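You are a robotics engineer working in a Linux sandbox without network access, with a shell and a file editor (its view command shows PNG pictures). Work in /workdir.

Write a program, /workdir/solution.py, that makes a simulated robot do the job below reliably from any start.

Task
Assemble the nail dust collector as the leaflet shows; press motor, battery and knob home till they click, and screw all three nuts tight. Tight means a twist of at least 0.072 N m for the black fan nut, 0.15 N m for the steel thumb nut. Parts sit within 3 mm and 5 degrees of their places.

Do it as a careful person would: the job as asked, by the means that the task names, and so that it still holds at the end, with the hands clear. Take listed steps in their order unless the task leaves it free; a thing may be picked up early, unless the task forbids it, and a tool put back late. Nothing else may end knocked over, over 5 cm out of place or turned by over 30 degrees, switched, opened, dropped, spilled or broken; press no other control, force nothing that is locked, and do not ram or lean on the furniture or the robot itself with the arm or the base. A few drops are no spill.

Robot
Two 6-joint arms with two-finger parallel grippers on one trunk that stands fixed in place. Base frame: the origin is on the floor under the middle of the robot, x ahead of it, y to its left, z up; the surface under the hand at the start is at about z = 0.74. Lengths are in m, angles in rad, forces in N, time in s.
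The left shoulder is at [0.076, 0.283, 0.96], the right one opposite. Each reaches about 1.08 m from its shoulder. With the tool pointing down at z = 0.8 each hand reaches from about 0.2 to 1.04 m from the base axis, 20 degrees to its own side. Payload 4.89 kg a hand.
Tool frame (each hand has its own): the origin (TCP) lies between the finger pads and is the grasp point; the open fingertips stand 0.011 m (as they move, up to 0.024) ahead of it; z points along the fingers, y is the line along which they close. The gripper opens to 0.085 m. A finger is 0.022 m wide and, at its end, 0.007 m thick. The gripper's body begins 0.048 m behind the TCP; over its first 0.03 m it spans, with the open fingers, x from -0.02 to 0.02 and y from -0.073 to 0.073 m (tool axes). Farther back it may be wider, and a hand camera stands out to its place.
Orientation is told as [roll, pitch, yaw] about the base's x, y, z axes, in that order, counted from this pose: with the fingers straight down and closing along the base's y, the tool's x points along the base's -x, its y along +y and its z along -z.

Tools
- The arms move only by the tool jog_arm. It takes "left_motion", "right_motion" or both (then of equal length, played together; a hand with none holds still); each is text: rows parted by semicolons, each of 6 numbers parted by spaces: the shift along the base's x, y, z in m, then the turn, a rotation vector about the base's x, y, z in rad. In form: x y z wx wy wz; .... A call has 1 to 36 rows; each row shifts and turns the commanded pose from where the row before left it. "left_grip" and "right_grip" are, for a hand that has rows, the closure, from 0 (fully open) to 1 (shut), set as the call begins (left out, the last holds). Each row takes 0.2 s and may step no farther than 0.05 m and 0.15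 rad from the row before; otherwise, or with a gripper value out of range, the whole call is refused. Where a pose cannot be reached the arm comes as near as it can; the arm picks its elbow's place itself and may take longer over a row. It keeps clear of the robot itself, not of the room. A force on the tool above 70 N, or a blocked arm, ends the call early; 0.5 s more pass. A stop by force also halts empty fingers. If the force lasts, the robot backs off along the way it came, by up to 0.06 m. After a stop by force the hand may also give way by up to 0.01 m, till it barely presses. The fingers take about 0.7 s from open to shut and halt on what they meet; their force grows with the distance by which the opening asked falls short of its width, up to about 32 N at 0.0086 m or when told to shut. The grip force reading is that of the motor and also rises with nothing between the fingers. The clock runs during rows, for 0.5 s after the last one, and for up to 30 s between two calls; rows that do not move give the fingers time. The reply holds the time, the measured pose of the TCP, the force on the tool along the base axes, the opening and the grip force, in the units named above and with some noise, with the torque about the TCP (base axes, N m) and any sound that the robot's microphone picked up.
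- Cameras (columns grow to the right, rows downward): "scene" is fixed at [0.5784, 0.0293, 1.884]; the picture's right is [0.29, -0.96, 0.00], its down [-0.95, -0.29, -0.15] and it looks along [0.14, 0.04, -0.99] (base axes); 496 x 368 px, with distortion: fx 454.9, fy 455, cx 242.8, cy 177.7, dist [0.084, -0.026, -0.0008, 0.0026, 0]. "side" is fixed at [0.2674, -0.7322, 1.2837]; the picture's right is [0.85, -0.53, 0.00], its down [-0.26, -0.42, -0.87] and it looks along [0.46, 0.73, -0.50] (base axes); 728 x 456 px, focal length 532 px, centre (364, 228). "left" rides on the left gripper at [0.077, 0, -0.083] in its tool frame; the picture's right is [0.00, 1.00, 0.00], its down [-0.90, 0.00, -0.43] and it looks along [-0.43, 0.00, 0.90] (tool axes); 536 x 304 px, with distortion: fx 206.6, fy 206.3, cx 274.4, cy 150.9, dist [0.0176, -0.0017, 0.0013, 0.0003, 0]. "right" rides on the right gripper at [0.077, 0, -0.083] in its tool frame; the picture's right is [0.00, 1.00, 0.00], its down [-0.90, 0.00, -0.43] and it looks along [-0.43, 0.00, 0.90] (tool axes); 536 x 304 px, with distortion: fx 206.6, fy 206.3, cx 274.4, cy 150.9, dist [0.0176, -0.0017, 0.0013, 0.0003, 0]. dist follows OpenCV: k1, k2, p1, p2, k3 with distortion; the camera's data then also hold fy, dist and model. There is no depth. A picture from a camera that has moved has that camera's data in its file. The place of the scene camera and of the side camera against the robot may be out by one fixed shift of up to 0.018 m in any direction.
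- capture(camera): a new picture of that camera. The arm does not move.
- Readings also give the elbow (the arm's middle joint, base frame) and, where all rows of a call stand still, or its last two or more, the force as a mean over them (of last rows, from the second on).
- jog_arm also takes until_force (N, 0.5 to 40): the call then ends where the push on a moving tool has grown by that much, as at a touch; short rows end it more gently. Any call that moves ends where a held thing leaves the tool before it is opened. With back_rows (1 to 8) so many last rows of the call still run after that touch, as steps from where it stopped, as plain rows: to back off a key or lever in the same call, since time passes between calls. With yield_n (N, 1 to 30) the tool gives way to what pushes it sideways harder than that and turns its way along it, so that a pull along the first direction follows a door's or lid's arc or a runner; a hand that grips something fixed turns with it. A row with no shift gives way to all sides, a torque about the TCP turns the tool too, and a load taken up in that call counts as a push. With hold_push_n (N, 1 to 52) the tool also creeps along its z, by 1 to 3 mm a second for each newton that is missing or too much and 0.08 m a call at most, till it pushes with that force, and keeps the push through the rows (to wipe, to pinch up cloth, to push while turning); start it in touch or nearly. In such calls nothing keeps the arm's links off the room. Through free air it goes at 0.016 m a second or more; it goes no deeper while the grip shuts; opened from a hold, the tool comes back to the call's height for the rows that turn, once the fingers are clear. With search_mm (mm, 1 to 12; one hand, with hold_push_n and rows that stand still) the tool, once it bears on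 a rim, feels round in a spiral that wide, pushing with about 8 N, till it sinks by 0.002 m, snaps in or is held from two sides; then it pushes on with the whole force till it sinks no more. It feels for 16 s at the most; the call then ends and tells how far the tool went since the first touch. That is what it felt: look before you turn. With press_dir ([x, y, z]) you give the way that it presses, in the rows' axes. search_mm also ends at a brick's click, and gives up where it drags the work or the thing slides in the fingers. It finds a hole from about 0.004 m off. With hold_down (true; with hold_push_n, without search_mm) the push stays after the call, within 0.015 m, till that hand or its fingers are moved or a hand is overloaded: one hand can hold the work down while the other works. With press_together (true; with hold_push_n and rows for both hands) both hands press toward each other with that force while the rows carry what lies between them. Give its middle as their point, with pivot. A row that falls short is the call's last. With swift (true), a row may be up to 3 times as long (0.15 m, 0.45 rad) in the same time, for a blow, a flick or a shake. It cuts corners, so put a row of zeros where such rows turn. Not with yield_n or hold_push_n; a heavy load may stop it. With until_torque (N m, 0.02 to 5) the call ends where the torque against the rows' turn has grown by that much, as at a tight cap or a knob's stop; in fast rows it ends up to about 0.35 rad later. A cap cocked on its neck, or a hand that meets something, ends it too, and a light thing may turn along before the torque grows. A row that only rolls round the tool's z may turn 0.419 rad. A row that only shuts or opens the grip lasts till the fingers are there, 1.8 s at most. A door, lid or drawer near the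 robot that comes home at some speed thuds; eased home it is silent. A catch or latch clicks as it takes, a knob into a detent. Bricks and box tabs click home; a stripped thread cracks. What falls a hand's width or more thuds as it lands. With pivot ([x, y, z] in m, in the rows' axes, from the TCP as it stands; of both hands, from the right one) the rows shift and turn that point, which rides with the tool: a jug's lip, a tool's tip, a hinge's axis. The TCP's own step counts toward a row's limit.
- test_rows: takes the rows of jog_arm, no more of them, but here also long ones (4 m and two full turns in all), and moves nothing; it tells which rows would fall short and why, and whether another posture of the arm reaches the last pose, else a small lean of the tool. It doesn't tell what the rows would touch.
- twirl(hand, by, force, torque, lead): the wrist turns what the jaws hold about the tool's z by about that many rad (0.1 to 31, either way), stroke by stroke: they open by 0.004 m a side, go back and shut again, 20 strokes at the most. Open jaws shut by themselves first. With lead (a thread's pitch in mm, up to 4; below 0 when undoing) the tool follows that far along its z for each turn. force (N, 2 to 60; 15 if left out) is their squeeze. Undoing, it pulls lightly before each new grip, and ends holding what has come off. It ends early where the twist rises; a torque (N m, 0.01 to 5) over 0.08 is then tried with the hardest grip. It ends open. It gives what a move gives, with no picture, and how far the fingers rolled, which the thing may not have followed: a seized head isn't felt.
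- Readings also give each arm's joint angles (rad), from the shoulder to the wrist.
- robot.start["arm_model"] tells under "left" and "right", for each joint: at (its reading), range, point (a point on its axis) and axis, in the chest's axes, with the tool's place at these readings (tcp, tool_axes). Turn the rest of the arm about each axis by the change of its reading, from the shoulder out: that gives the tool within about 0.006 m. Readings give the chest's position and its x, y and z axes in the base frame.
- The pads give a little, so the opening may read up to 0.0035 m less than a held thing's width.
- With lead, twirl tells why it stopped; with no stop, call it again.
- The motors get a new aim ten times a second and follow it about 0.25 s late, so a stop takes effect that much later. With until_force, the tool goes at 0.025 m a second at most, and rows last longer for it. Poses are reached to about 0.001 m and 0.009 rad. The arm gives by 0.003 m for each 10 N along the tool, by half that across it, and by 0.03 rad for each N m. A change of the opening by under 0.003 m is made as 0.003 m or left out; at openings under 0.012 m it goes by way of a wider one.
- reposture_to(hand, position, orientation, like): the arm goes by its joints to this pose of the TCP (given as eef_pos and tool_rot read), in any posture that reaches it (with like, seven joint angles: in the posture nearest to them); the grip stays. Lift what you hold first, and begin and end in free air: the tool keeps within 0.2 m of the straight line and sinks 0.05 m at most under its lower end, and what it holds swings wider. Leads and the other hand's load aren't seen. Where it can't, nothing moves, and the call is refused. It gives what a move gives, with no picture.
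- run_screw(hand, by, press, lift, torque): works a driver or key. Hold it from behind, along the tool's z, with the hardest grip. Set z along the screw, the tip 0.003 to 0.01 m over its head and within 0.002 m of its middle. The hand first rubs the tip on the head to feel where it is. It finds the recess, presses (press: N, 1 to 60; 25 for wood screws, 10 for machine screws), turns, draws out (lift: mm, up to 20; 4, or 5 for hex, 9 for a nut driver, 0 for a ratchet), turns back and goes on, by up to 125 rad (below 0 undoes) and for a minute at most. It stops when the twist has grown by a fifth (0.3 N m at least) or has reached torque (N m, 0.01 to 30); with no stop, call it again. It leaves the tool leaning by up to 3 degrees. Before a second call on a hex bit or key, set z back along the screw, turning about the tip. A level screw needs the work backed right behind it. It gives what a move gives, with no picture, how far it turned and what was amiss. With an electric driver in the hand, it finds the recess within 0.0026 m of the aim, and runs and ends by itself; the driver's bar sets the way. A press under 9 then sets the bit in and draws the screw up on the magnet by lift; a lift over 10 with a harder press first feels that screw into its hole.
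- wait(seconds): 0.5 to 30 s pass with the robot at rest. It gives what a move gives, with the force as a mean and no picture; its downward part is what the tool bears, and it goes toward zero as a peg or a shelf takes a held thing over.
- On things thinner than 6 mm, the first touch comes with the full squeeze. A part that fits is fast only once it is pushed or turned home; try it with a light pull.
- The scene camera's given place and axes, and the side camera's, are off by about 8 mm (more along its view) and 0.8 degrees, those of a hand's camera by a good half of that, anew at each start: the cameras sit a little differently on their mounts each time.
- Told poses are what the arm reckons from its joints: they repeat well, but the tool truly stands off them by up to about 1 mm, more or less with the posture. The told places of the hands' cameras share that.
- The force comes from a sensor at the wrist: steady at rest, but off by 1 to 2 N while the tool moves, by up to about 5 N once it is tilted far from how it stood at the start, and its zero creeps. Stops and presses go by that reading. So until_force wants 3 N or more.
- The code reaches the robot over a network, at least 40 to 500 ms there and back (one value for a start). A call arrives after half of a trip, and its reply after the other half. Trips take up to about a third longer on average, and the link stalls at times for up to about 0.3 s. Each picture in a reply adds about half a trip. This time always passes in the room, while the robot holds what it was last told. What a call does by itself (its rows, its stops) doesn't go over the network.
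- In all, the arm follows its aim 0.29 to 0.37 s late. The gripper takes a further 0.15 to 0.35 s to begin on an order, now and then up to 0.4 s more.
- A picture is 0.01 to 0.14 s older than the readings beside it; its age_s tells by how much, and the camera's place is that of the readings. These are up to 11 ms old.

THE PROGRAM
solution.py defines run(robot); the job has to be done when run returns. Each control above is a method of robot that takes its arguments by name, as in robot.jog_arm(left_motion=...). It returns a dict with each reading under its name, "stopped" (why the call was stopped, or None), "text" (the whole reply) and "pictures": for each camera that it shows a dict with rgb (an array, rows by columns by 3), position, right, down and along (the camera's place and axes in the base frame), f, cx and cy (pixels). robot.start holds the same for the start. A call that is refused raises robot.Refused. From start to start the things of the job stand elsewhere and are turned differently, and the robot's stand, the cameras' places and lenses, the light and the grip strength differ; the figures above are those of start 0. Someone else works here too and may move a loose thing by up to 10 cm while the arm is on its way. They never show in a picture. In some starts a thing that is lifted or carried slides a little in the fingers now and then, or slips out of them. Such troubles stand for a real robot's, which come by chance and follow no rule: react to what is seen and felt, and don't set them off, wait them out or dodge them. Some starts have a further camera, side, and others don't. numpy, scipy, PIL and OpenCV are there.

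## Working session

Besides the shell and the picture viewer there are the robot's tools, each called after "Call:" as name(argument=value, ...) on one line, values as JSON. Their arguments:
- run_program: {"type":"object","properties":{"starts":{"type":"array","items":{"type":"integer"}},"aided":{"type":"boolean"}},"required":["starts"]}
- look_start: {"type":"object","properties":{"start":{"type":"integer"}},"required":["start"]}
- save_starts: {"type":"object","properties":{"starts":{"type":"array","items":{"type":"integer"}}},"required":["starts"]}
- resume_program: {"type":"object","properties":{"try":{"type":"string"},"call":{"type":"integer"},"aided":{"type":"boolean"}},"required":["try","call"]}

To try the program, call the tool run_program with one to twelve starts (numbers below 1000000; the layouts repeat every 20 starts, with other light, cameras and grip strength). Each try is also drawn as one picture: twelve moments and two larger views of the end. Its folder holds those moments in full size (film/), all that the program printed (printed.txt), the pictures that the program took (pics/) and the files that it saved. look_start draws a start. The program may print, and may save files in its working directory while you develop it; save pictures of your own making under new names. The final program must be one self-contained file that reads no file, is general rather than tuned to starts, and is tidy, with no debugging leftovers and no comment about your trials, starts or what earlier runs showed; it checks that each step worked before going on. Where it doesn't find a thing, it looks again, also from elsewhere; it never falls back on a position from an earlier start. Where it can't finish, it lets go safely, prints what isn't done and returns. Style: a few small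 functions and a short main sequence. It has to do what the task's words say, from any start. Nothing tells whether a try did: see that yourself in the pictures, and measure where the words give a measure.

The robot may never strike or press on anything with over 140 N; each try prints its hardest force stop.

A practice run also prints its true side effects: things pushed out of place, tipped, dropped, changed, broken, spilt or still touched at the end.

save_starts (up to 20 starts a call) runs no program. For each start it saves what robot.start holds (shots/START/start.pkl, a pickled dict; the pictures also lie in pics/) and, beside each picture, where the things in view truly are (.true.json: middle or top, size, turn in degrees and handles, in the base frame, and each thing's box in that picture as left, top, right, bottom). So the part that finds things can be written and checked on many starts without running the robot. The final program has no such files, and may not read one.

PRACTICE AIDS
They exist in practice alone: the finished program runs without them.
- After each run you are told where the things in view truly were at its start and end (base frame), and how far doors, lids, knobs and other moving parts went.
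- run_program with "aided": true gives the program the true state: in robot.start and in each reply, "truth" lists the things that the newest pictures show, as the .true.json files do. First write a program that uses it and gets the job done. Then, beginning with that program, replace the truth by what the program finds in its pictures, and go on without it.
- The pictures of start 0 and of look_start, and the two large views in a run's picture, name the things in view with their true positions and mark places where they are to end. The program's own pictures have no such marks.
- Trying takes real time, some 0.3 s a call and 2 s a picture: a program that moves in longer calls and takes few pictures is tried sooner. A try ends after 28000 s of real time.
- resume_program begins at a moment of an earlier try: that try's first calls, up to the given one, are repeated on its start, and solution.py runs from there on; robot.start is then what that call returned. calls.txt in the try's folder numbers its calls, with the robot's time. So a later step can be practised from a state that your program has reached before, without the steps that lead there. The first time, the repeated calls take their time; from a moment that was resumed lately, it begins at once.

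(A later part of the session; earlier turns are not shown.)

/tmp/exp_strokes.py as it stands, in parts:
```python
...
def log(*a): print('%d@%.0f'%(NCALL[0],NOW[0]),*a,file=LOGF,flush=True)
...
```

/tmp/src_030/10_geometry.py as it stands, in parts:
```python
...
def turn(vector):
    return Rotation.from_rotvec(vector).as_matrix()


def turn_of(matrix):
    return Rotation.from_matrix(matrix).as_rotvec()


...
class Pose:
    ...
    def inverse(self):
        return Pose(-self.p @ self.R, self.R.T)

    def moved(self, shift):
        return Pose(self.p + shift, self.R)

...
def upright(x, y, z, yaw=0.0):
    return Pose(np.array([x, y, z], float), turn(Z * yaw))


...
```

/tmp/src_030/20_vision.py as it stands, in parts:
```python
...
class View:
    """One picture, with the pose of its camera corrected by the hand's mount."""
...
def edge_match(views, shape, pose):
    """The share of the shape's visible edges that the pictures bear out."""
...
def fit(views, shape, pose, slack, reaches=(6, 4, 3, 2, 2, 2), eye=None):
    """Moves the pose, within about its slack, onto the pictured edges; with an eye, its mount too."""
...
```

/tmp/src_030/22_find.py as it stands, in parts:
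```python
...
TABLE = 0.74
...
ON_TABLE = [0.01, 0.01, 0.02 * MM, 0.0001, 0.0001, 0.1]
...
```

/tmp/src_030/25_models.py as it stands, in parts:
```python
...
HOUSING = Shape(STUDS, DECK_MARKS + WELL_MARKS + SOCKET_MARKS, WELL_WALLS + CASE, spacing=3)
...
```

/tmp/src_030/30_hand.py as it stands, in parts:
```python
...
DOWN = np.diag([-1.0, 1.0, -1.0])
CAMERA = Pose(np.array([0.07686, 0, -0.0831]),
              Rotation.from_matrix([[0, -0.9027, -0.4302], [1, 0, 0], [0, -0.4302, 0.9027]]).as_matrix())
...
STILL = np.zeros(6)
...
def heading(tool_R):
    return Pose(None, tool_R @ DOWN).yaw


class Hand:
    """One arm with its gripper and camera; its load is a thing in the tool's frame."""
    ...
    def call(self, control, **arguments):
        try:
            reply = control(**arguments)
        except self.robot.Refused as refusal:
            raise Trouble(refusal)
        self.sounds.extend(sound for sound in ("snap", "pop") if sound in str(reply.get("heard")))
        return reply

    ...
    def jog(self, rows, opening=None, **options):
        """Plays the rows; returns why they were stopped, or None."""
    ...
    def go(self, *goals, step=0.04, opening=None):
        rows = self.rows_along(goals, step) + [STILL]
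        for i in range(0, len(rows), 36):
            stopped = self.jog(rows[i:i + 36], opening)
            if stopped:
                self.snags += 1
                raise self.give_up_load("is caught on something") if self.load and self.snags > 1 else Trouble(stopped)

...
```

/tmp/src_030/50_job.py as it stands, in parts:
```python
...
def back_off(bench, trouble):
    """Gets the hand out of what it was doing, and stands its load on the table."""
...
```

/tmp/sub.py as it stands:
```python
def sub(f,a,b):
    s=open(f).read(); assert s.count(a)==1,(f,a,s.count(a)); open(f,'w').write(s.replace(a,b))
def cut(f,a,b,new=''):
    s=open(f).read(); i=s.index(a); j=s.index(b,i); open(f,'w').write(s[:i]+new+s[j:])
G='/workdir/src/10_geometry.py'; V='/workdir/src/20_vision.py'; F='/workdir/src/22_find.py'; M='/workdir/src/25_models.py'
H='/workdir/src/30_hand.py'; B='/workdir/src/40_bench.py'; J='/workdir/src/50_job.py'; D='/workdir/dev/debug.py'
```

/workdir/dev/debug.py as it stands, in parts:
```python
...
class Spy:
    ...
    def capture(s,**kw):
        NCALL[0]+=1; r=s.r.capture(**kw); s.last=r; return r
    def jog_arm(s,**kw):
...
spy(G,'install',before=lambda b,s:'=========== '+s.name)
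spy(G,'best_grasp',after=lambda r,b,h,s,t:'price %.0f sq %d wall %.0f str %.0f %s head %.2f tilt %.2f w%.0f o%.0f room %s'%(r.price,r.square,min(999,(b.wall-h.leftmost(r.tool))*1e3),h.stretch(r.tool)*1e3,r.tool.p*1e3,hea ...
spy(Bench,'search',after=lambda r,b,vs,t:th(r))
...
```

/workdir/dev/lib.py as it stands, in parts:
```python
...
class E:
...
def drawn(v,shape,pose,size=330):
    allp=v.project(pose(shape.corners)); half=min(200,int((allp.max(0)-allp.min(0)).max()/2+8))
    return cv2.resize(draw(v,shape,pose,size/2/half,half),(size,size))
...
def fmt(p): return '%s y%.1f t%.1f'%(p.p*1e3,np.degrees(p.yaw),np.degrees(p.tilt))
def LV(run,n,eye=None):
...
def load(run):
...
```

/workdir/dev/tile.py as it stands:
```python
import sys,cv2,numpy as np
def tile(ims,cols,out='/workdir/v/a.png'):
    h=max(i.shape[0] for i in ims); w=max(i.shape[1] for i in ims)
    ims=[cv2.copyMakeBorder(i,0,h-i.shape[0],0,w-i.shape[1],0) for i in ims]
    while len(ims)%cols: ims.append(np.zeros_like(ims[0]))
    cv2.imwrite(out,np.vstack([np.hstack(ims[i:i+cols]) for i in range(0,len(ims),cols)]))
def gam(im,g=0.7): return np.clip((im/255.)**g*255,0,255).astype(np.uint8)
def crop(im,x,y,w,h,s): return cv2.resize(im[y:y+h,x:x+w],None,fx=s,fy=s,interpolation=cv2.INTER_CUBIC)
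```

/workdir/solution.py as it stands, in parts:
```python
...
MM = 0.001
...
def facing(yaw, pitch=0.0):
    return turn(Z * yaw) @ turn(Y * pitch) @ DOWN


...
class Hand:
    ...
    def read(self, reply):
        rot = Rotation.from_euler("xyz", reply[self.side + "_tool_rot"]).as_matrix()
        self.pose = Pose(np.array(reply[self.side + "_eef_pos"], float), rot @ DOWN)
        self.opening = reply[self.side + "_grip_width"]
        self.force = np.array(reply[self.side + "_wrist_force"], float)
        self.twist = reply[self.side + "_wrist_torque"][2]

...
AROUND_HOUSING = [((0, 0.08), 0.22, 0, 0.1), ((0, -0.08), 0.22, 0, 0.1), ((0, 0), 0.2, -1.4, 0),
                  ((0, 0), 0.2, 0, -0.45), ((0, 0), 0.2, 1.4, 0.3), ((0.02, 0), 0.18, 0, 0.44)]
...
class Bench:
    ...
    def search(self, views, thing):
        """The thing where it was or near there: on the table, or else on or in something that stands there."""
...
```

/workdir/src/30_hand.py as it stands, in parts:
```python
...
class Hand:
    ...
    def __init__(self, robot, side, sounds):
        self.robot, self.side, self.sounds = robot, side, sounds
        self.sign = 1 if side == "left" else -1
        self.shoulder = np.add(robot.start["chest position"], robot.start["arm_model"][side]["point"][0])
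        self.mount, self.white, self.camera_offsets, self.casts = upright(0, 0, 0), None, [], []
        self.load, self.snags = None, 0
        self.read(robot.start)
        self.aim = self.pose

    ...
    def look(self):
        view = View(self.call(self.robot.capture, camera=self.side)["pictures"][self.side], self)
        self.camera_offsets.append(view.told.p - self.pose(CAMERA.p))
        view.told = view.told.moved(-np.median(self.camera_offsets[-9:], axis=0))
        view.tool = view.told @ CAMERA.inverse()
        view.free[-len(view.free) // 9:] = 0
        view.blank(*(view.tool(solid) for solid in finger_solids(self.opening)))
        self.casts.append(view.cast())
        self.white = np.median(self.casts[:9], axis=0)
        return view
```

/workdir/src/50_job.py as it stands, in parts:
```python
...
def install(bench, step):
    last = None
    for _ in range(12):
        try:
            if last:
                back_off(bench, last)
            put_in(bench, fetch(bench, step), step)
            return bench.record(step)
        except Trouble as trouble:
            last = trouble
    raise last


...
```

```bash
cd /workdir; cat dev/lib.py | head -40; for r in 010_start24 014_start44 018_start64 022_start64 025_start84; do echo $r; grep -E "calibrate|refit_housing" runs/$r/log.txt | sed 's/ cpu[0-9]*//; s/  */ /g' | cut -c1-150 | head -5; done; echo; grep -h calibrate runs/029_*/log.txt | sed 's/.* m0/m0/; s/ v[0-9].*//; s/  */ /g' | paste - - 
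```

```text
import glob,pickle,sys
for _f in sorted(glob.glob('/workdir/src/[0-2]*.py')): exec(compile(open(_f).read(),_f,'exec'))
from tile import *
class E:
    def __init__(s,x=np.zeros(6)): s.mount=Pose(x[:3].copy(),turn(x[3:6])); s.casts=[]
    @property
    def white(s): return np.median(s.casts[:9],axis=0)
def draw(v,shape,pose,s=4,half=None,col=(0,0,255)):
    idx=shape.visible(pose.inverse()(v.pose.p)); px=v.project(pose(shape.points[idx]))
    allp=v.project(pose(shape.corners)); c=(allp.min(0)+allp.max(0))/2
    if half is None: half=int((allp.max(0)-allp.min(0)).max()/2+8)
    x0,y0=(c-half).astype(int); 
    Mx=np.float32([[s,0,-x0*s],[0,s,-y0*s]]); im=cv2.warpAffine(gam(v.rgb[:,:,::-1]),Mx,(int(2*half*s),)*2,flags=cv2.INTER_CUBIC)
    for p in px: cv2.circle(im,tuple((((p-[x0,y0])*s)*16).astype(int).tolist()),12,col,-1,cv2.LINE_AA,4)
    return im
def drawn(v,shape,pose,size=330):
    allp=v.project(pose(shape.corners)); half=min(200,int((allp.max(0)-allp.min(0)).max()/2+8))
    return cv2.resize(draw(v,shape,pose,size/2/half,half),(size,size))
for _f in sorted(glob.glob('/workdir/src/[3-9]*.py')): exec(compile(open(_f).read(),_f,'exec'))
np.set_printoptions(suppress=True,precision=1,linewidth=170)
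def fmt(p): return '%s y%.1f t%.1f'%(p.p*1e3,np.degrees(p.yaw),np.degrees(p.tilt))
def LV(run,n,eye=None):
    d=pickle.load(open(f'/workdir/runs/{run}/view{n:03d}.pkl','rb')); p,R=d['told']
    if eye is None: eye=E(); eye.mount=Pose(*d['mount'])
    v=View(dict(rgb=d['rgb'],position=p,right=R[:,0],down=R[:,1],along=R[:,2],f=d['f'][0],fy=d['f'][1],cx=d['centre'][0],cy=d['centre'][1],dist=d['dist']),eye); v.opening=d['opening']
    v.tool=v.told@CAMERA.inverse(); v.side=d['side']; v.n=n
    for solid in finger_solids(v.opening): cv2.fillConvexPoly(v.free,cv2.convexHull(v.project(v.tool(solid)).astype(np.int32)),0)
    v.free[-len(v.free)//9:]=0
    v.free=cv2.erode(v.free,np.ones((5,5),np.uint8),borderValue=0)
    if 'white' in d: eye.casts=[d['white']]
    elif not eye.casts:
        eye.casts=[None]; cs=[]
        for k in range(40):
            if len(cs)<9 and os.path.exists(f'/workdir/runs/{run}/view{k:03d}.pkl'):
                u=LV(run,k,eye)
                if u.side==v.side: cs.append(u.cast())
        eye.casts=cs
    v.truth=d.get('truth')
    return v
def ortho(v,pose,z,w,h,s):
010_start24
014_start44
21@33 calibrate -> True [598.9 -3.6 740. ] y-88.5 t0.0 m0.51 mount [-1. 1.3 0.1] [ 3. -0.5 -0.6] v8
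48@70 calibrate -> True [599.2 -4.6 740. ] y-88.6 t0.0 m0.66 mount [ 4.3 1.8 -6.3] [ 6.9 3. -9.6] v20
79@126 refit_housing -> True [599.2 -4.6 740. ] y-88.6 t0.0 ['0.39', '0.70', '0.54', '0.69', '0.67'] v31
90@150 refit_housing -> True [598.3 -5.4 740. ] y-88.3 t0.0 ['0.62', '0.74'] v33
108@178 refit_housing -> True [598.3 -5.3 740. ] y-88.3 t0.0 ['0.48', '0.64', '0.76'] v38
018_start64
21@34 calibrate -> True [598.5 -5.3 740. ] y-88.7 t0.0 m0.73 mount [ 2.1 3.3 -0.7] [-2.4 5.5 1. ] v8
48@72 calibrate -> True [598.6 -5.4 740. ] y-88.7 t0.0 m0.75 mount [-1.1 -0.6 0.2] [ 1.6 3.8 -2.4] v20
84@143 refit_housing -> True [598.6 -5.3 740. ] y-88.7 t0.0 ['0.45', '0.79', '0.59', '0.81', '0.79'] v32
94@162 refit_housing -> True [598.4 -5.7 740. ] y-88.6 t0.0 ['0.68', '0.81'] v34
115@193 refit_housing -> True [598.4 -5.6 740. ] y-88.6 t0.0 ['0.58', '0.71', '0.82'] v39
022_start64
21@36 calibrate -> True [598.4 -5. 740. ] y-88.6 t0.0 m0.73 mount [ 1.9 3.1 -0.7] [-2.4 6.7 0.8] v8
48@74 calibrate -> True [598.5 -5.3 740. ] y-88.7 t0.0 m0.75 mount [-1. -0.5 0. ] [ 2.4 3.4 -2.3] v20
84@145 refit_housing -> True [598.6 -5.3 740. ] y-88.7 t0.0 ['0.45', '0.80', '0.59', '0.79', '0.79'] v32
95@166 refit_housing -> True [598.5 -5.5 740. ] y-88.7 t0.0 ['0.65', '0.81'] v34
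116@197 refit_housing -> True [598.5 -5.5 740. ] y-88.7 t0.0 ['0.68', '0.67', '0.84'] v39
025_start84
21@38 calibrate -> True [598.4 -4.6 740. ] y-88.5 t0.0 m0.70 mount [1.6 3.9 1.4] [-0.1 10.2 -4.4] v8
48@80 calibrate -> True [598.6 -4.5 740. ] y-88.6 t0.0 m0.59 mount [ 5.4 -1.5 0.6] [ 3.5 0.1 -0.6] v20
84@167 refit_housing -> True [598.8 -4.5 740. ] y-88.6 t0.0 ['0.32', '0.60', '0.44', '0.64', '0.63'] v32
95@189 refit_housing -> True [598.7 -4.5 740. ] y-88.6 t0.0 ['0.59', '0.72'] v34
116@223 refit_housing -> True [598.8 -4.6 740. ] y-88.6 t0.0 ['0.51', '0.60', '0.73'] v39

m0.72 mount [-1.9 -1.2 -1.6] [-5.3 2.2 -0.7]	m0.66 mount [-4.3 -0.9 -1.8] [1.7 4.6 0.8]
m0.76 mount [-3.5 5.1 3.1] [-0. 2.2 0.5]	m0.74 mount [ 0. -1.6 2.5] [2.3 0.4 0.7]
m0.71 mount [-3.7 0.4 3.6] [10.7 6.1 -3.1]	m0.68 mount [ 0.8 -4.8 -4.5] [0.6 3.5 6.6]
m0.73 mount [-0. 0.7 -2. ] [ 3.6 -7.2 0.4]	m0.69 mount [-2.9 0.6 1.6] [-7.1 1.3 2.6]
m0.63 mount [-3.9 -0.8 8.6] [ 5.9 14. -0.6]	m0.75 mount [3.6 1.4 4.8] [-2.4 -6. 3. ]
m0.66 mount [ 1.7 -1.9 3.7] [-3.5 -5.7 -2.1]	m0.70 mount [5. 1.1 0.8] [ 0.2 -1.8 -1.7]
m0.75 mount [-2.6 -2.9 -5.8] [-4.8 4.5 -0.9]	m0.74 mount [4.5 4. 0.3] [ 3.6 -7.7 -9.8]
m0.64 mount [-2.8 5. -2.6] [-0.6 -3. 5.3]	m0.71 mount [-2.2 2.5 5.6] [-5.7 0.4 6.1]
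m0.70 mount [ 2.1 0.9 12.8] [ 0.8 1.5 -5.3]	m0.71 mount [-1. 1.1 0.8] [-2.9 7.4 -0.5]
m0.69 mount [0.7 5. 4.9] [ 7.1 1.9 -0.2]	m0.75 mount [ 0.8 4. -0.4] [ 2.9 3.8 -4.6]grep: runs/010_start24/log.txt: No such file or directory
```

```bash
cd /workdir; cat > /tmp/c1.py <<'E'
from lib import *
run='028_start104'
eye=E(); views=[LV(run,n,eye) for n in range(15,21)]
H=upright(.5986,-.005,TABLE,np.radians(-88.6))
def show(t,pose): print(t,fmt(pose),'m%.2f'%edge_match(views,HOUSING,pose),['%.2f'%edge_match([v],HOUSING,pose) for v in views],eye.mount.p*1e3,turn_of(eye.mount.R)*1e3)
for depth in (0,.01,-.01,-.02):
    eye.mount,pose=upright(0,0,depth),H
    for k in range(4):
        pose=fit(views,HOUSING,pose,ON_TABLE,(14,12,10,8,6,4,3,2,2,2),eye=eye)
        if k%2: show('free %g'%depth,pose)
for depth in (0,.01,-.01):
    eye.mount,pose=upright(0,0,depth),H
    for k in range(2):
        pose=fit(views,HOUSING,H,[1e-5]*6,(14,12,10,8,6,4,3,2,2,2),eye=eye)
    show('fixed %g'%depth,pose)
    pose=fit(views,HOUSING,pose,ON_TABLE,(4,3,2,2,2),eye=eye); show('  then',pose)
ims=[drawn(v,HOUSING,pose,420) for v in views]
cv2.imwrite('/tmp/c.png',np.vstack([np.hstack(ims[:3]),np.hstack(ims[3:])]))
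for v in views: print(v.tool.p*1e3, v.f, v.dist)
E
OMP_NUM_THREADS=1 ./py /tmp/c1.py
```

```text
free 0 [595.9  -5.7 740. ] y-88.4 t0.0 m0.55 ['0.71', '0.69', '0.65', '0.18', '0.66', '0.44'] [  3.9   2.5 -12.2] [-10.2  -6.2  -3.3]
free 0 [595.9  -5.7 740. ] y-88.4 t0.0 m0.55 ['0.71', '0.70', '0.65', '0.18', '0.65', '0.44'] [  3.9   2.5 -12.2] [-10.2  -6.1  -3.3]
free 0.01 [599.8  -5.5 740. ] y-89.5 t0.0 m0.17 ['0.19', '0.17', '0.18', '0.19', '0.12', '0.19'] [-1.6  1.3  8.5] [11.3  4.3  3.3]
free 0.01 [599.8  -5.5 740. ] y-89.5 t0.0 m0.17 ['0.19', '0.17', '0.18', '0.19', '0.12', '0.19'] [-1.6  1.3  8.5] [11.4  4.4  3.3]
free -0.01 [595.9  -5.7 740. ] y-88.4 t0.0 m0.55 ['0.71', '0.70', '0.65', '0.18', '0.65', '0.44'] [  3.9   2.5 -12.2] [-10.2  -6.2  -3.3]
free -0.01 [595.9  -5.7 740. ] y-88.4 t0.0 m0.55 ['0.71', '0.70', '0.65', '0.18', '0.66', '0.44'] [  3.9   2.5 -12.2] [-10.2  -6.1  -3.3]
free -0.02 [595.9  -5.7 740. ] y-88.4 t0.0 m0.55 ['0.71', '0.70', '0.65', '0.18', '0.66', '0.43'] [  3.9   2.5 -12.2] [-10.2  -6.2  -3.3]
free -0.02 [595.9  -5.7 740. ] y-88.4 t0.0 m0.55 ['0.71', '0.70', '0.65', '0.18', '0.65', '0.44'] [  3.9   2.5 -12.2] [-10.2  -6.1  -3.3]
fixed 0 [598.6  -5.  740. ] y-88.6 t0.0 m0.38 ['0.74', '0.67', '0.14', '0.14', '0.13', '0.47'] [  3.2   6.2 -11.2] [-5.4 -2.6 -1.7]
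  then [595.9  -5.7 740. ] y-88.4 t0.0 m0.55 ['0.72', '0.69', '0.63', '0.17', '0.65', '0.46'] [  3.7   2.8 -12.1] [-8.7 -5.4 -2.9]
fixed 0.01 [598.6  -5.  740. ] y-88.6 t0.0 m0.20 ['0.26', '0.35', '0.11', '0.18', '0.14', '0.20'] [-6.4  3.   1.9] [ 6.4 32.8 14.6]
  then [598.8  -5.1 740. ] y-88.7 t0.0 m0.21 ['0.26', '0.35', '0.14', '0.17', '0.13', '0.21'] [-6.8  3.3  1.9] [ 7.1 33.1 15.5]
fixed -0.01 [598.6  -5.  740. ] y-88.6 t0.0 m0.34 ['0.36', '0.31', '0.31', '0.49', '0.22', '0.32'] [  3.1  -1.5 -12.7] [-24.8  -1.7  -1.3]
  then [599.7  -5.7 740. ] y-89.0 t0.0 m0.37 ['0.42', '0.30', '0.31', '0.49', '0.34', '0.36'] [  3.3   0.6 -12.2] [-18.   -5.8   5.9]
[593.   74.7 916. ] [206.6 206.3] [ 0. -0.  0.  0.  0.]
[592.1 -84.9 916.7] [206.6 206.3] [ 0. -0.  0.  0.  0.]
[594.9   0.9 897.1] [206.6 206.3] [ 0. -0.  0.  0.  0.]
[551.   -4.5 886.4] [206.6 206.3] [ 0. -0.  0.  0.  0.]
[598.6  15.8 895.6] [206.6 206.3] [ 0. -0.  0.  0.  0.]
[650.6  -5.6 870.8] [206.6 206.3] [ 0. -0.  0.  0.  0.]
```

View /tmp/c.png

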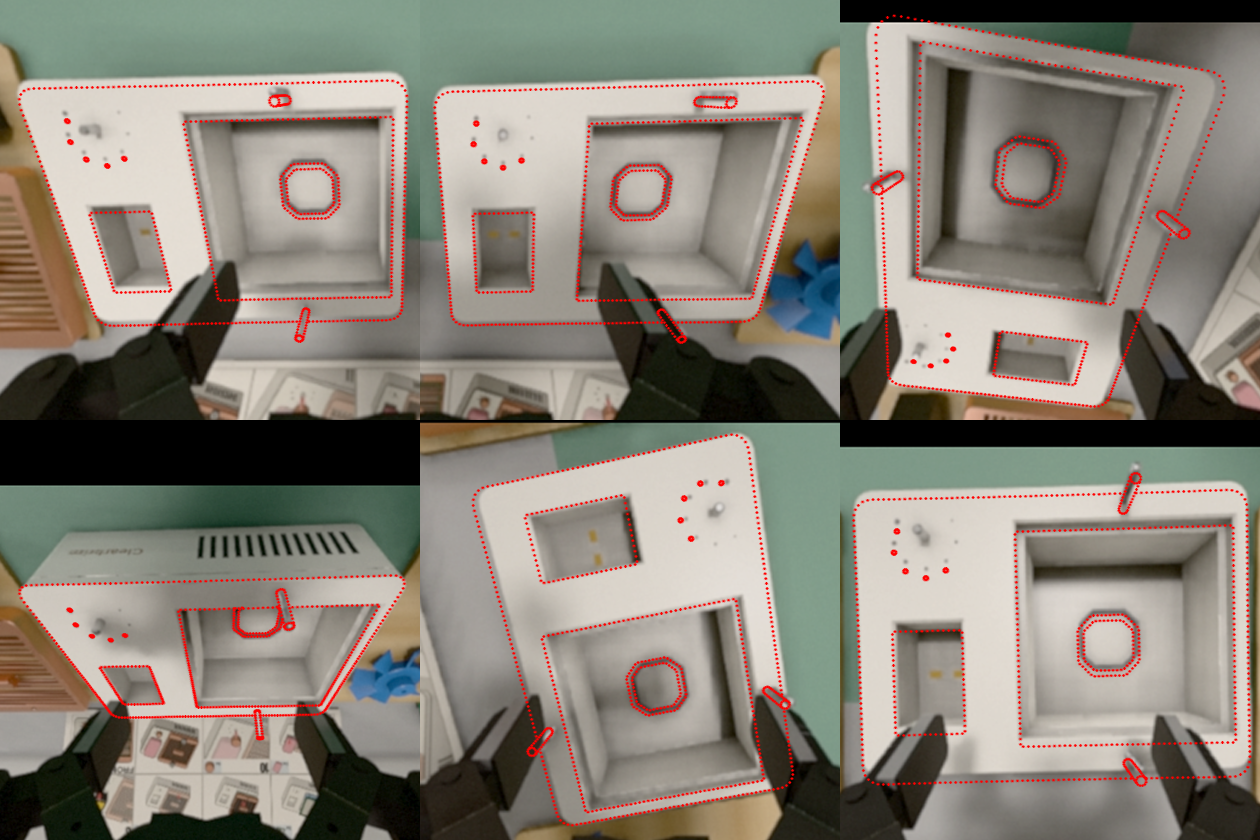

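```bash
cd /workdir; cat > /tmp/c2.py <<'E'
from lib import *
run=sys.argv[1]; H=upright(.5986,-.005,TABLE,np.radians(-88.6))
for n in [int(a) for a in sys.argv[2:]]:
    v=LV(run,n); best=None
    for k in range(6):
        st=H.moved(np.random.RandomState(k).normal(0,.003,3)*(k>0))
        p=fit([v],HOUSING,st,[.02,.02,.02,.05,.05,.05],(10,8,6,4,3,2,2,2,2,2)); m=edge_match([v],HOUSING,p)
        if not best or m>best[0]: best=m,p
    m,p=best; cam=H@p.inverse()@v.pose; mo=v.told.inverse()@cam
    print(n,v.side[0],'m%.2f'%m,'head %.2f'%heading(v.tool.R),'pitch %.2f'%np.arcsin(-(turn(-Z*heading(v.tool.R))@v.tool.R)[0,2]),'mount',mo.p*1e3,turn_of(mo.R)*1e3,'world',(cam.p-v.told.p)*1e3,'aim point err',(p(Z*.07)-H(Z*.07))*1e3)
E
OMP_NUM_THREADS=1 ./py /tmp/c2.py 028_start104 3 4 5 6 7 8 15 16 17 18 19 20 32 33; cat runs/028_start104/pics/0{3,4}*_left.json | head -c 900
```

```text
3 r m0.70 head 0.00 pitch 0.11 mount [-2.5  5.1 -3.8] [ 11.5 -15.5   2.3] world [ 3.5 -2.5  5.3] aim point err [-1.8  5.8 -3.3]
4 r m0.71 head 0.01 pitch 0.11 mount [-7.2  4.7 -4.2] [9.4 0.5 7. ] world [ 3.  -7.1  5.5] aim point err [-0.6  7.1 -4.6]
5 r m0.65 head -1.40 pitch -0.00 mount [-2.   3.8 -3.2] [  7.  -19.   -3.9] world [-1.6 -2.4  4.5] aim point err [ 5.4  1.8 -3.8]
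6 r m0.55 head -0.00 pitch -0.45 mount [-4.1  2.6 -3. ] [  1.5 -10.    2.9] world [-0.7 -4.1  3.9] aim point err [ 0.9  6.2 -3.7]
7 r m0.64 head 1.40 pitch 0.30 mount [-4.   2.  -3.1] [  0.6 -10.6   1.8] world [4.2 0.8 3.3] aim point err [-6.2 -0.4 -3.3]
8 r m0.62 head 0.00 pitch 0.44 mount [-3.3  1.  -3.3] [ -4.5 -12.9   0.2] world [ 1.  -3.3  3.3] aim point err [-1.8  5.5 -3.2]
15 l m0.78 head 0.00 pitch 0.10 mount [  1.9   6.  -12.2] [-7.5  3.3  1.7] world [ 1.6  1.9 13.5] aim point err [ -3.1  -2.6 -13.7]
16 l m0.48 head 0.00 pitch 0.10 mount [ 20.    5.9 -12.8] [ -7.4 -71.5 -27.1] world [ 1.3 20.  14. ] aim point err [-2.7 -4.1 -9.4]
17 l m0.68 head -1.40 pitch -0.00 mount [  6.7   3.  -12.3] [-6.1 -5.2 -2.8] world [ 6.2  3.7 12.4] aim point err [ -5.4  -2.4 -12.9]
18 l m0.36 head -0.00 pitch -0.45 mount [ 7.3 -5.  -7. ] [-35.7 -35.7 -12.2] world [-8.6  7.4  0.5] aim point err [ 4.4 -0.3 -6.3]
19 l m0.68 head 1.40 pitch 0.30 mount [  0.9   3.8 -12. ] [-9.8 -3.9 -0.9] world [-0.5  2.1 12.4] aim point err [ -0.6  -3.9 -12.7]
20 l m0.35 head -0.00 pitch 0.44 mount [-1.2 -0.5 -2.3] [-15.2   5.2   5.5] world [-0.6 -1.2  2.3] aim point err [-2.1  0.2 -2. ]
32 l m0.64 head 0.70 pitch 0.00 mount [  2.    6.2 -12.3] [ 0.3 -3.6  1.7] world [-1.   1.7 13.8] aim point err [-1.9  0.2 -0.7]
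33 l m0.74 head -0.70 pitch 0.30 mount [  5.9   5.3 -11.5] [-11.7  -5.6  -1.8] world [ 6.5  2.2 12.2] aim point err [-3.8  0.5  0.2]
{"position": [0.5266, 0.075, 0.9999], "right": [-0.0003, 1.0, -0.0012], "down": [0.9425, 0.0006, 0.3342], "along": [0.3342, -0.001, -0.9425], "f": 206.6, "cx": 274.4, "cy": 150.9, "fy": 206.3, "dist": [0.0176, -0.0017, 0.0013, 0.0003, 0], "model": "radial", "age_s": 0.019}cat: 'runs/028_start104/pics/03*_left.json': No such file or directory
```

```bash
cd /workdir; cat > /tmp/c3.py <<'E'
from lib import *
import json
run='028_start104'
eye=E(); views=[LV(run,n,eye) for n in [*range(15,21),32,33]]
H=upright(.5986,-.005,TABLE,np.radians(-88.6))
def show(t,pose): print(t,fmt(pose),'m%.2f'%edge_match(views,HOUSING,pose),['%.2f'%edge_match([v],HOUSING,pose) for v in views],eye.mount.p*1e3,turn_of(eye.mount.R)*1e3)
for slack in ([.01,.01,.01,1e-4,1e-4,.1],[.01,.01,.01,.02,.02,.1]):
    eye.mount,pose=upright(0.003,0.003,-.012),H
    for k in range(4): pose=fit(views,HOUSING,pose,slack,(14,12,10,8,6,4,3,2,2,2),eye=eye)
    show('free z',pose)
for v in views:
    p=fit([v],HOUSING,pose,[.02,.02,.02,.003,.003,.01],(8,6,4,3,2,2,2,2)); print(v.n,'%.2f'%edge_match([v],HOUSING,p),(p(Z*.07)-pose(Z*.07))*1e3)
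for n in (3,5,6,7,8,15,16,17,18,19,20,32,33):
    d=pickle.load(open(f'runs/{run}/view{n:03d}.pkl','rb')); f=glob.glob(f'runs/{run}/pics/%03d_*.json'%d['call'])
    j=json.load(open(f[0])); print(n,d['side'][0],(np.array(j['position'])-d['told'][0])*1e3,j['age_s'])
E
OMP_NUM_THREADS=1 ./py /tmp/c3.py
```

```text
free z [595.8  -4.8 746.9] y-88.6 t0.0 m0.61 ['0.74', '0.67', '0.66', '0.53', '0.67', '0.34', '0.59', '0.72'] [  3.6   4.4 -18.7] [-10.6  -3.   -1.7]
free z [595.8  -4.8 746.8] y-88.6 t0.0 m0.62 ['0.74', '0.67', '0.67', '0.53', '0.67', '0.35', '0.59', '0.72'] [  3.6   4.3 -18.7] [-10.7  -3.3  -1.8]
15 0.78 [-0.2 -0.  -0.3]
16 0.70 [-0.1 -0.3 -0. ]
17 0.69 [ 0.1  0.1 -0.1]
18 0.53 [0.2 0.1 0.1]
19 0.67 [ 0.   0.  -0.1]
20 0.66 [ 1.3 -0.4 -0.2]
32 0.62 [ 0.  -0.2 -0.7]
33 0.73 [-0.1 -0.1  0.1]
3 r [191.  -26.  134.1] 0.033Traceback (most recent call last):
  File "/tmp/c3.py", line 15, in <module>
    j=json.load(open(f[0])); print(n,d['side'][0],(np.array(j['position'])-d['told'][0])*1e3,j['age_s'])
                     ~^^^
IndexError: list index out of range
```

```bash
cd /workdir; cat > /tmp/c4.py <<'E'
from lib import *
import json
def show(run,ns):
    fs=sorted(glob.glob(f'runs/{run}/pics/*.json')); fs=[f for f in fs if not f.split('/')[-1].startswith('000')]
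    for n in ns:
        d=pickle.load(open(f'runs/{run}/view{n:03d}.pkl','rb')); j=json.load(open(fs[n])); R=d['told'][1]
        print(n,d['side'][0],fs[n][-14:],'head %.1f'%heading(R@CAMERA.R.T),(np.array(j['position'])-d['told'][0])*1e3,'%.3f'%abs(np.array(j['along'])-R[:,2]).max())
show('028_start104',(0,3,5,7,14,15,17,18,19,20,32,33))
for f in sorted(glob.glob('shots/*/start.pkl'),key=lambda f:int(f.split('/')[1]))[:24]:
    s=pickle.load(open(f,'rb')); o=[]
    for side in ('right','left'):
        P=Pose(np.array(s[side+'_eef_pos']),Rotation.from_euler('xyz',s[side+'_tool_rot']).as_matrix()@DOWN); o.append((np.array(s['pictures'][side]['position'])-P(CAMERA.p))*1e3)
    print(f.split('/')[1],*o,end=' | ')
E
OMP_NUM_THREADS=1 ./py /tmp/c4.py
```

```text
0 r 005_right.json head -0.0 [ 0.1 -0.1 -0.9] 0.000
3 r 013_right.json head 0.0 [ 0.1  0.5 -1.2] 0.000
5 r 018_right.json head -1.4 [ 0.1  0.4 -1. ] 0.000
7 r 023_right.json head 1.4 [ 0.1  0.4 -1. ] 0.000
14 r 043_right.json head -0.0 [ 0.2  0.5 -1. ] 0.000
15 l /047_left.json head 0.0 [ 1.4  0.2 -6.8] 0.000
17 l /052_left.json head -1.4 [ 1.2  0.1 -6.8] 0.000
18 l /055_left.json head -0.0 [ 1.3  0.2 -6.8] 0.000
19 l /057_left.json head 1.4 [ 1.2  0.2 -6.8] 0.000
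20 l /061_left.json head -0.0 [ 0.3  0.3 -6.8] 0.000
32 l /110_left.json head 0.7 [ 1.3  0.3 -7.1] 0.000
33 l /113_left.json head -0.7 [ 1.2  0.1 -7.1] 0.000
0 [-0.2 -0.7 -0.8] [ 1.6 -0.1  0.5] | 1 [ 0.2  0.3 -0.9] [-1.1  0.3  0.1] | 2 [-0.2  0.2 -1.1] [-1.4 -0.5  0.3] | 3 [-0.3 -0.3 -0.7] [ 1.  -0.3  0.2] | 4 [ 0.5  0.1 -0.5] [0.6 1.  0. ] | 5 [-0.   0.  -0.7] [-0.3  0.8  0.2] | 6 [ 0.7 -0.1 -0.7] [-0.2  1.6  0.3] | 7 [-0.1  0.3 -0.8] [-0.8 -0.3  0.5] | 8 [ 0.5 -0.1 -1. ] [0.3 1.2 0.1] | 9 [ 0.  -0.5 -0.9] [1.3 0.5 0.3] | 10 [ 0.4 -0.1 -0.6] [0.2 1.1 0.4] | 11 [-0.  -0.5 -0.6] [ 1.5 -0.2  0.3] | 12 [-0.6 -0.2 -0.8] [ 0.6 -0.6  0.2] | 13 [ 0.1  0.2 -0.6] [-1.2 -0.1  0.6] | 14 [-0.  -0.2 -1.1] [1.2 0.8 0.3] | 15 [ 0.1 -0.5 -0.7] [1.  0.3 0.4] | 16 [ 0.5  0.4 -1. ] [-1.2  0.6  0.3] | 17 [-0.4  0.  -0.8] [ 0.3 -1.8  0.2] | 18 [-0.6 -0.6 -0.7] [ 1.  -0.7  0.3] | 19 [ 0.2 -0.2 -0.9] [1.2 0.3 0.3] | 
```

Call:
save_starts(starts=[104,124])

```text
shots/104: start.pkl, pics/000_scene.true.json, pics/000_right.true.json, pics/000_left.true.json, pics/000_side.true.json
shots/124: start.pkl, pics/000_scene.true.json, pics/000_right.true.json, pics/000_left.true.json, pics/000_side.true.json
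```

```bash
cd /workdir; cat > /tmp/c5.py <<'E'
from lib import *
import json
for S in (4,104,124):
    s=pickle.load(open(f'shots/{S}/start.pkl','rb')); o=[]
    for side in ('right','left'):
        P=Pose(np.array(s[side+'_eef_pos']),Rotation.from_euler('xyz',s[side+'_tool_rot']).as_matrix()@DOWN); o.append((np.array(s['pictures'][side]['position'])-P(CAMERA.p))*1e3)
    print(S,*o,s['left_eef_pos'])
for run in sorted(glob.glob('runs/02[2-9]_*')):
    fs=sorted(glob.glob(run+'/pics/*.json')); fs=[f for f in fs if not f.split('/')[-1].startswith('000')]
    out={}
    for n,f in enumerate(fs):
        p=run+'/view%03d.pkl'%n
        if not os.path.exists(p): break
        d=pickle.load(open(p,'rb')); j=json.load(open(f))
        if abs(np.array(j['along'])-d['told'][1][:,2]).max()<.002: out.setdefault(d['side'],[]).append((np.array(j['position'])-d['told'][0])*1e3)
    m={k:np.abs(v).max(0) for k,v in out.items()}
    if max([x.max() for x in m.values()],default=0)>2.2: print(run[5:],m)
E
OMP_NUM_THREADS=1 ./py /tmp/c5.py
```

```text
4 [ 0.5  0.1 -0.5] [0.6 1.  0. ] [0.6598, 0.3646, 1.0189]
104 [ 0.4  0.5 -1. ] [ 2.1  0.1 -6.9] [0.6054, 0.2862, 1.0767]
124 [ 0.3 -0.4 -0.7] [1.1 0.2 0. ] [0.6175, 0.2711, 1.0327]
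025_start77 {'right': array([170. ,  33.8,   1.6]), 'left': array([272.8, 531. ,   1.8])}
026_start64 {'right': array([119.8, 539.4,  64.1]), 'left': array([230.5, 632.8,   1.9])}
026_start77 {'right': array([307.4, 809.9,   1.4]), 'left': array([370.5, 520.5,   0.8])}
026_start81 {'right': array([159.9, 283.1,   0.8]), 'left': array([139.1, 412.6,  95.1])}
026_start85 {'right': array([217.6, 849.8,   1.1]), 'left': array([334.5, 568.5,  31.3])}
026_start88 {'right': array([295.3, 243.1,  64.3]), 'left': array([135. , 536.5,   0.6])}
026_start89 {'right': array([344.3, 490.3,   1. ]), 'left': array([217.3, 610. ,   1. ])}
026_start90 {'right': array([0.5, 0.3, 0.7]), 'left': array([219.2, 238.8,   1.6])}
026_start92 {'right': array([ 77.1, 191.4,  95.4]), 'left': array([ 77.1, 265.2,  65.8])}
026_start93 {'right': array([0.7, 1.2, 1. ]), 'left': array([370.7,   6. ,   1.2])}
026_start94 {'right': array([231.5, 602. ,  96.6]), 'left': array([233.6, 597.1,  95.3])}
027_start102 {'right': array([365.3, 569.4,   0.7]), 'left': array([373.8, 312.8,   0.9])}
027_start103 {'right': array([274.2, 662.3,   0.7]), 'left': array([24.6, 34. , 64.7])}
027_start104 {'right': array([0.2, 0.7, 1.2]), 'left': array([2.2, 1.8, 7.3])}
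027_start95 {'right': array([208.4, 114.8,  95. ]), 'left': array([53.8, 55.8, 30.3])}
027_start99 {'right': array([543.4, 380. ,  64.6]), 'left': array([141. , 600.3,  38.6])}
028_start104 {'right': array([0.2, 0.6, 1.4]), 'left': array([1.9, 2.4, 7.2])}
```

```bash
cd /workdir; cat > /tmp/c6.py <<'E'
from lib import *
import json,re
def show(run):
    fs=sorted(glob.glob(f'runs/{run}/pics/*.json')); fs=[f for f in fs if not f.split('/')[-1].startswith('000')]
    t=open(f'runs/{run}/log.txt').read(); h=np.array(re.search(r'calibrate -> True \[(.*?)\]',t).group(1).split(),float)*MM+Z*.06
    print(run)
    for n,((x,y),d,yaw,pitch) in zip(range(15,21),AROUND_HOUSING):
        j=json.load(open(fs[n])); R=np.c_[j['right'],j['down'],j['along']]; Rt=R@CAMERA.R.T
        want=h+[x,y,0]-facing(yaw,pitch)@CAMERA(Z*d); e=np.array(j['position'])-Rt@CAMERA.p-want
        print('  ',fs[n][-13:],yaw,pitch,'base',e*1e3,'tool',Rt.T@e*1e3)
for r in ('028_start104','029_start105','029_start106','029_start109'): show(r)
E
OMP_NUM_THREADS=1 ./py /tmp/c6.py; grep -rn "capture" dev/*.py | head -5; ls runs/00[0-3]* -d; grep -l "capture" runs/00[0-3]*/solution.py | head -3
```

```text
028_start104
   047_left.json 0 0.1 base [ 2.  -0.1 -7.4] tool [-2.7 -0.1  7.2]
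   050_left.json 0 0.1 base [ 1.   0.2 -6.8] tool [-1.7  0.3  6.7]
   052_left.json -1.4 0 base [-0.9 -3.  -7.1] tool [-2.8 -1.4  7.1]
   055_left.json 0 -0.45 base [ 4.3  0.6 -4.1] tool [-2.1  0.6  5.6]
   057_left.json 1.4 0.3 base [-2.2  1.3 -6.9] tool [-2.9  2.3  6.4]
   061_left.json 0 0.44 base [-1.1 -0.3 -8. ] tool [-2.5 -0.3  7.7]
029_start105
   047_left.json 0 0.1 base [-0.2 -1.7  0.2] tool [ 0.2 -1.7 -0.2]
   050_left.json 0 0.1 base [-0.8 -1.4  0.4] tool [ 0.8 -1.4 -0.3]
   052_left.json -1.4 0 base [-0.4 -1.6  1.5] tool [-1.6 -0.7 -1.5]
   055_left.json 0 -0.45 base [-0.6 -0.9  0.9] tool [ 0.2 -0.9 -1. ]
   057_left.json 1.4 0.3 base [-0.7 -1.7  0.4] tool [1.9 0.4 0.1]
   061_left.json 0 0.44 base [-0.6 -1.8  0. ] tool [ 0.6 -1.8  0.2]
029_start106
   045_left.json 0 0.1 base [-2.  -0.4  0.8] tool [ 2.1 -0.4 -0.6]
   048_left.json 0 0.1 base [-1.5 -0.2 -0.1] tool [ 1.5 -0.2  0.3]
   050_left.json -1.4 0 base [-1.2 -0.4  0.2] tool [-0.2 -1.2 -0.2]
   053_left.json 0 -0.45 base [-2.   0.1  1. ] tool [ 1.4  0.1 -1.8]
   055_left.json 1.4 0.3 base [-2.   1.3  1.2] tool [-0.5  2.2 -1.5]
   059_left.json 0 0.44 base [-0.9  0.2  0.5] tool [ 1.   0.2 -0. ]
029_start109
   047_left.json 0 0.1 base [-1.7  0.6  0.5] tool [ 1.7  0.6 -0.4]
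   050_left.json 0 0.1 base [-1.   1.1  1.2] tool [ 1.1  1.1 -1.1]
   052_left.json -1.4 0 base [-1.   0.4  0.5] tool [ 0.5 -0.9 -0.5]
   055_left.json 0 -0.45 base [-1.3  1.3  1.1] tool [ 0.7  1.3 -1.6]
   057_left.json 1.4 0.3 base [-1.2  0.7  1. ] tool [-0.1  1.3 -1.1]
   061_left.json 0 0.44 base [-43.9  27.8   1.1] tool [40.  28.  17.6]
dev/base.py:24:        r=s.robot.capture(camera=s.hand); pic=r['pictures'][s.hand]
dev/debug.py:15:    def capture(s,**kw):
dev/debug.py:16:        NCALL[0]+=1; r=s.r.capture(**kw); s.last=r; return r
dev/exp_common.py:8:    def capture(s,**kw): LAST[0]=s.r.capture(**kw); return LAST[0]
runs/002_start2
runs/003_start2
runs/002_start2/solution.py
runs/003_start2/solution.py
```

```bash
cd /workdir; cat > /tmp/t1.py <<'E'


def run(robot):
    np.set_printoptions(suppress=True,precision=1,linewidth=170)
    r=robot.capture(camera='left'); print(list(r.keys()))
    r=robot.jog_arm(left_motion='0 0 0 0 0 0',right_motion='0 0 0 0 0 0')
    h=Hand.__new__(Hand); h.robot,h.side,h.sounds,h.load,h.snags=robot,'right',[],None,0; h.read(r); h.aim=h.pose
    for p,yaw,pitch in [((.6,-.1,1.0),0,0),((.6,0,.92),1.4,.3),((.6,0,.92),-1.4,0),((.55,0,.92),0,-.45),((.65,0,.92),0,.44),((.5,-.3,1.0),.7,0),((.75,-.3,.95),2.3,0)]:
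        h.go(Pose(np.array(p),facing(yaw,pitch))); stale=h.pose
        c=robot.capture(camera='right'); pos=np.array(c['pictures']['right']['position']); o=[(pos-stale(CAMERA.p))*1e3]
        if 'right_eef_pos' in c: h.read(c); o.append((pos-h.pose(CAMERA.p))*1e3)
        for _ in range(2): h.jog([STILL]); o.append((pos-h.pose(CAMERA.p))*1e3)
        print(yaw,pitch,*o)
E
./mk /tmp/t1.py
```

```text
(no output)
```

Call:
resume_program(try="030_start124", call=4)

```text
start 124: the program ran to its end; ended at 50 s after 30 calls; force stops 0; side effects: none; picture: runs/032_start124/film.png
truly, at the start (base frame, m): dust collector housing middle [0.599, -0.005, 0.79], turned -89.0 degrees; fan impeller middle [0.685, 0.214, 0.761], turned -90.0 degrees; pleated filter middle [0.762, 0.371, 0.759], turned -139.0 degrees; copper grille middle [0.663, -0.25, 0.764], turned -90.0 degrees; wrist pad middle [0.642, -0.419, 0.762], turned 161.0 degrees; fan motor middle [0.54, 0.375, 0.77], turned 83.0 degrees; black fan nut middle [0.589, 0.222, 0.755], turned -21.0 degrees; steel thumb nut middle [0.532, -0.329, 0.754], turned -50.0 degrees; steel thumb nut middle [0.439, -0.29, 0.747], turned 0.0 degrees; battery pack middle [0.538, -0.22, 0.77], turned 10.0 degrees; speed knob middle [0.614, 0.341, 0.756], turned 13.0 degrees; left dust collector parts board middle [0.623, 0.282, 0.744], turned -90.0 degrees; right dust collector parts board middle [0.623, -0.302, 0.744], turned -90.0 degrees; dust collector leaflet middle [0.876, -0.025, 0.873], turned -90.0 degrees
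truly, at the end (base frame, m): dust collector housing middle [0.599, -0.005, 0.79], turned -89.0 degrees; fan impeller middle [0.685, 0.214, 0.761], turned -90.0 degrees; pleated filter middle [0.762, 0.371, 0.759], turned -139.0 degrees; copper grille middle [0.663, -0.25, 0.764], turned -90.0 degrees; wrist pad middle [0.642, -0.419, 0.762], turned 161.0 degrees; fan motor middle [0.54, 0.375, 0.77], turned 83.0 degrees; black fan nut middle [0.589, 0.222, 0.755], turned -21.0 degrees; steel thumb nut middle [0.532, -0.329, 0.754], turned -50.0 degrees; steel thumb nut middle [0.439, -0.29, 0.747], turned 0.0 degrees; battery pack middle [0.538, -0.22, 0.77], turned 10.0 degrees; speed knob middle [0.614, 0.341, 0.756], turned 13.0 degrees; right dust collector parts board middle [0.623, -0.302, 0.744], turned -90.0 degrees; dust collector leaflet middle [0.876, -0.025, 0.873], turned -90.0 degrees; left dust collector parts board middle [0.623, 0.282, 0.744], turned -90.0 degrees
['stopped', 'text', 'taken', 'pictures']
0 0 [-0.5 -0.5 -0.7] [-0.2 -0.5 -0.5] [-0.2 -0.5 -0.5]
1.4 0.3 [-0.1 -0.5 -0.4] [-0.2 -0.3 -0.4] [-0.2 -0.3 -0.4]
-1.4 0 [ 0.1 -0.3 -0.9] [ 0.1 -0.4 -0.9] [ 0.1 -0.4 -0.9]
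0 -0.45 [ 0.1 -0.6 -0.6] [ 0.  -0.6 -0.7] [ 0.  -0.6 -0.7]
0 0.44 [ 0.1 -0.6 -0.8] [ 0.1 -0.6 -0.7] [ 0.1 -0.6 -0.6]
0.7 0 [-0.4 -0.3 -0.4] [-0.3 -0.6 -0.9] [-0.2 -0.5 -0.7]
2.3 0 [ 0.1 -0.7 -0.8] [ 0.2 -0.6 -0.9] [ 0.2 -0.6 -0.8]
```

```bash
cd /workdir; ./mk; cmp solution.py /tmp/solution_030.py && echo restored
```

```text
restored
```

```bash
cd /workdir; ./py - <<'E'
exec(open('/tmp/sub.py').read())
sub(H,'''        view = View(self.call(self.robot.capture, camera=self.side)["pictures"][self.side], self)
        self.camera_offsets.append(view.told.p - self.pose(CAMERA.p))
        view.told = view.told.moved(-np.median(self.camera_offsets[-9:], axis=0))
        view.tool = view.told @ CAMERA.inverse()
''','''        """A picture, placed by where the arm reckons that its tool has come to rest."""
        self.jog([STILL])
        view = View(self.call(self.robot.capture, camera=self.side)["pictures"][self.side], self)
        view.tool = Pose(self.pose.p, view.told.R @ CAMERA.R.T)
        view.told = view.tool @ CAMERA
''')
sub(H,'self.mount, self.white, self.camera_offsets, self.casts = upright(0, 0, 0), None, [], []','self.mount, self.white, self.casts = upright(0, 0, 0), None, []')
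sub(J,'''            if last:
                back_off(bench, last)
''','''            if last:
                print(f"Beginning the step again: {last}.")
                back_off(bench, last)
''')
E
grep -n "camera_offsets" src/*.py dev/debug.py; sed -i "s/; 'was dropped' in str(a\[0\]) or print.*$//" dev/debug.py; grep -n "def tinit" dev/debug.py; ./mk dev/debug.py
```

```text
34:def tinit(s,*a): _tinit(s,*a); log('TROUBLE',a[0],*[th(x) for x in a[1:]])
```

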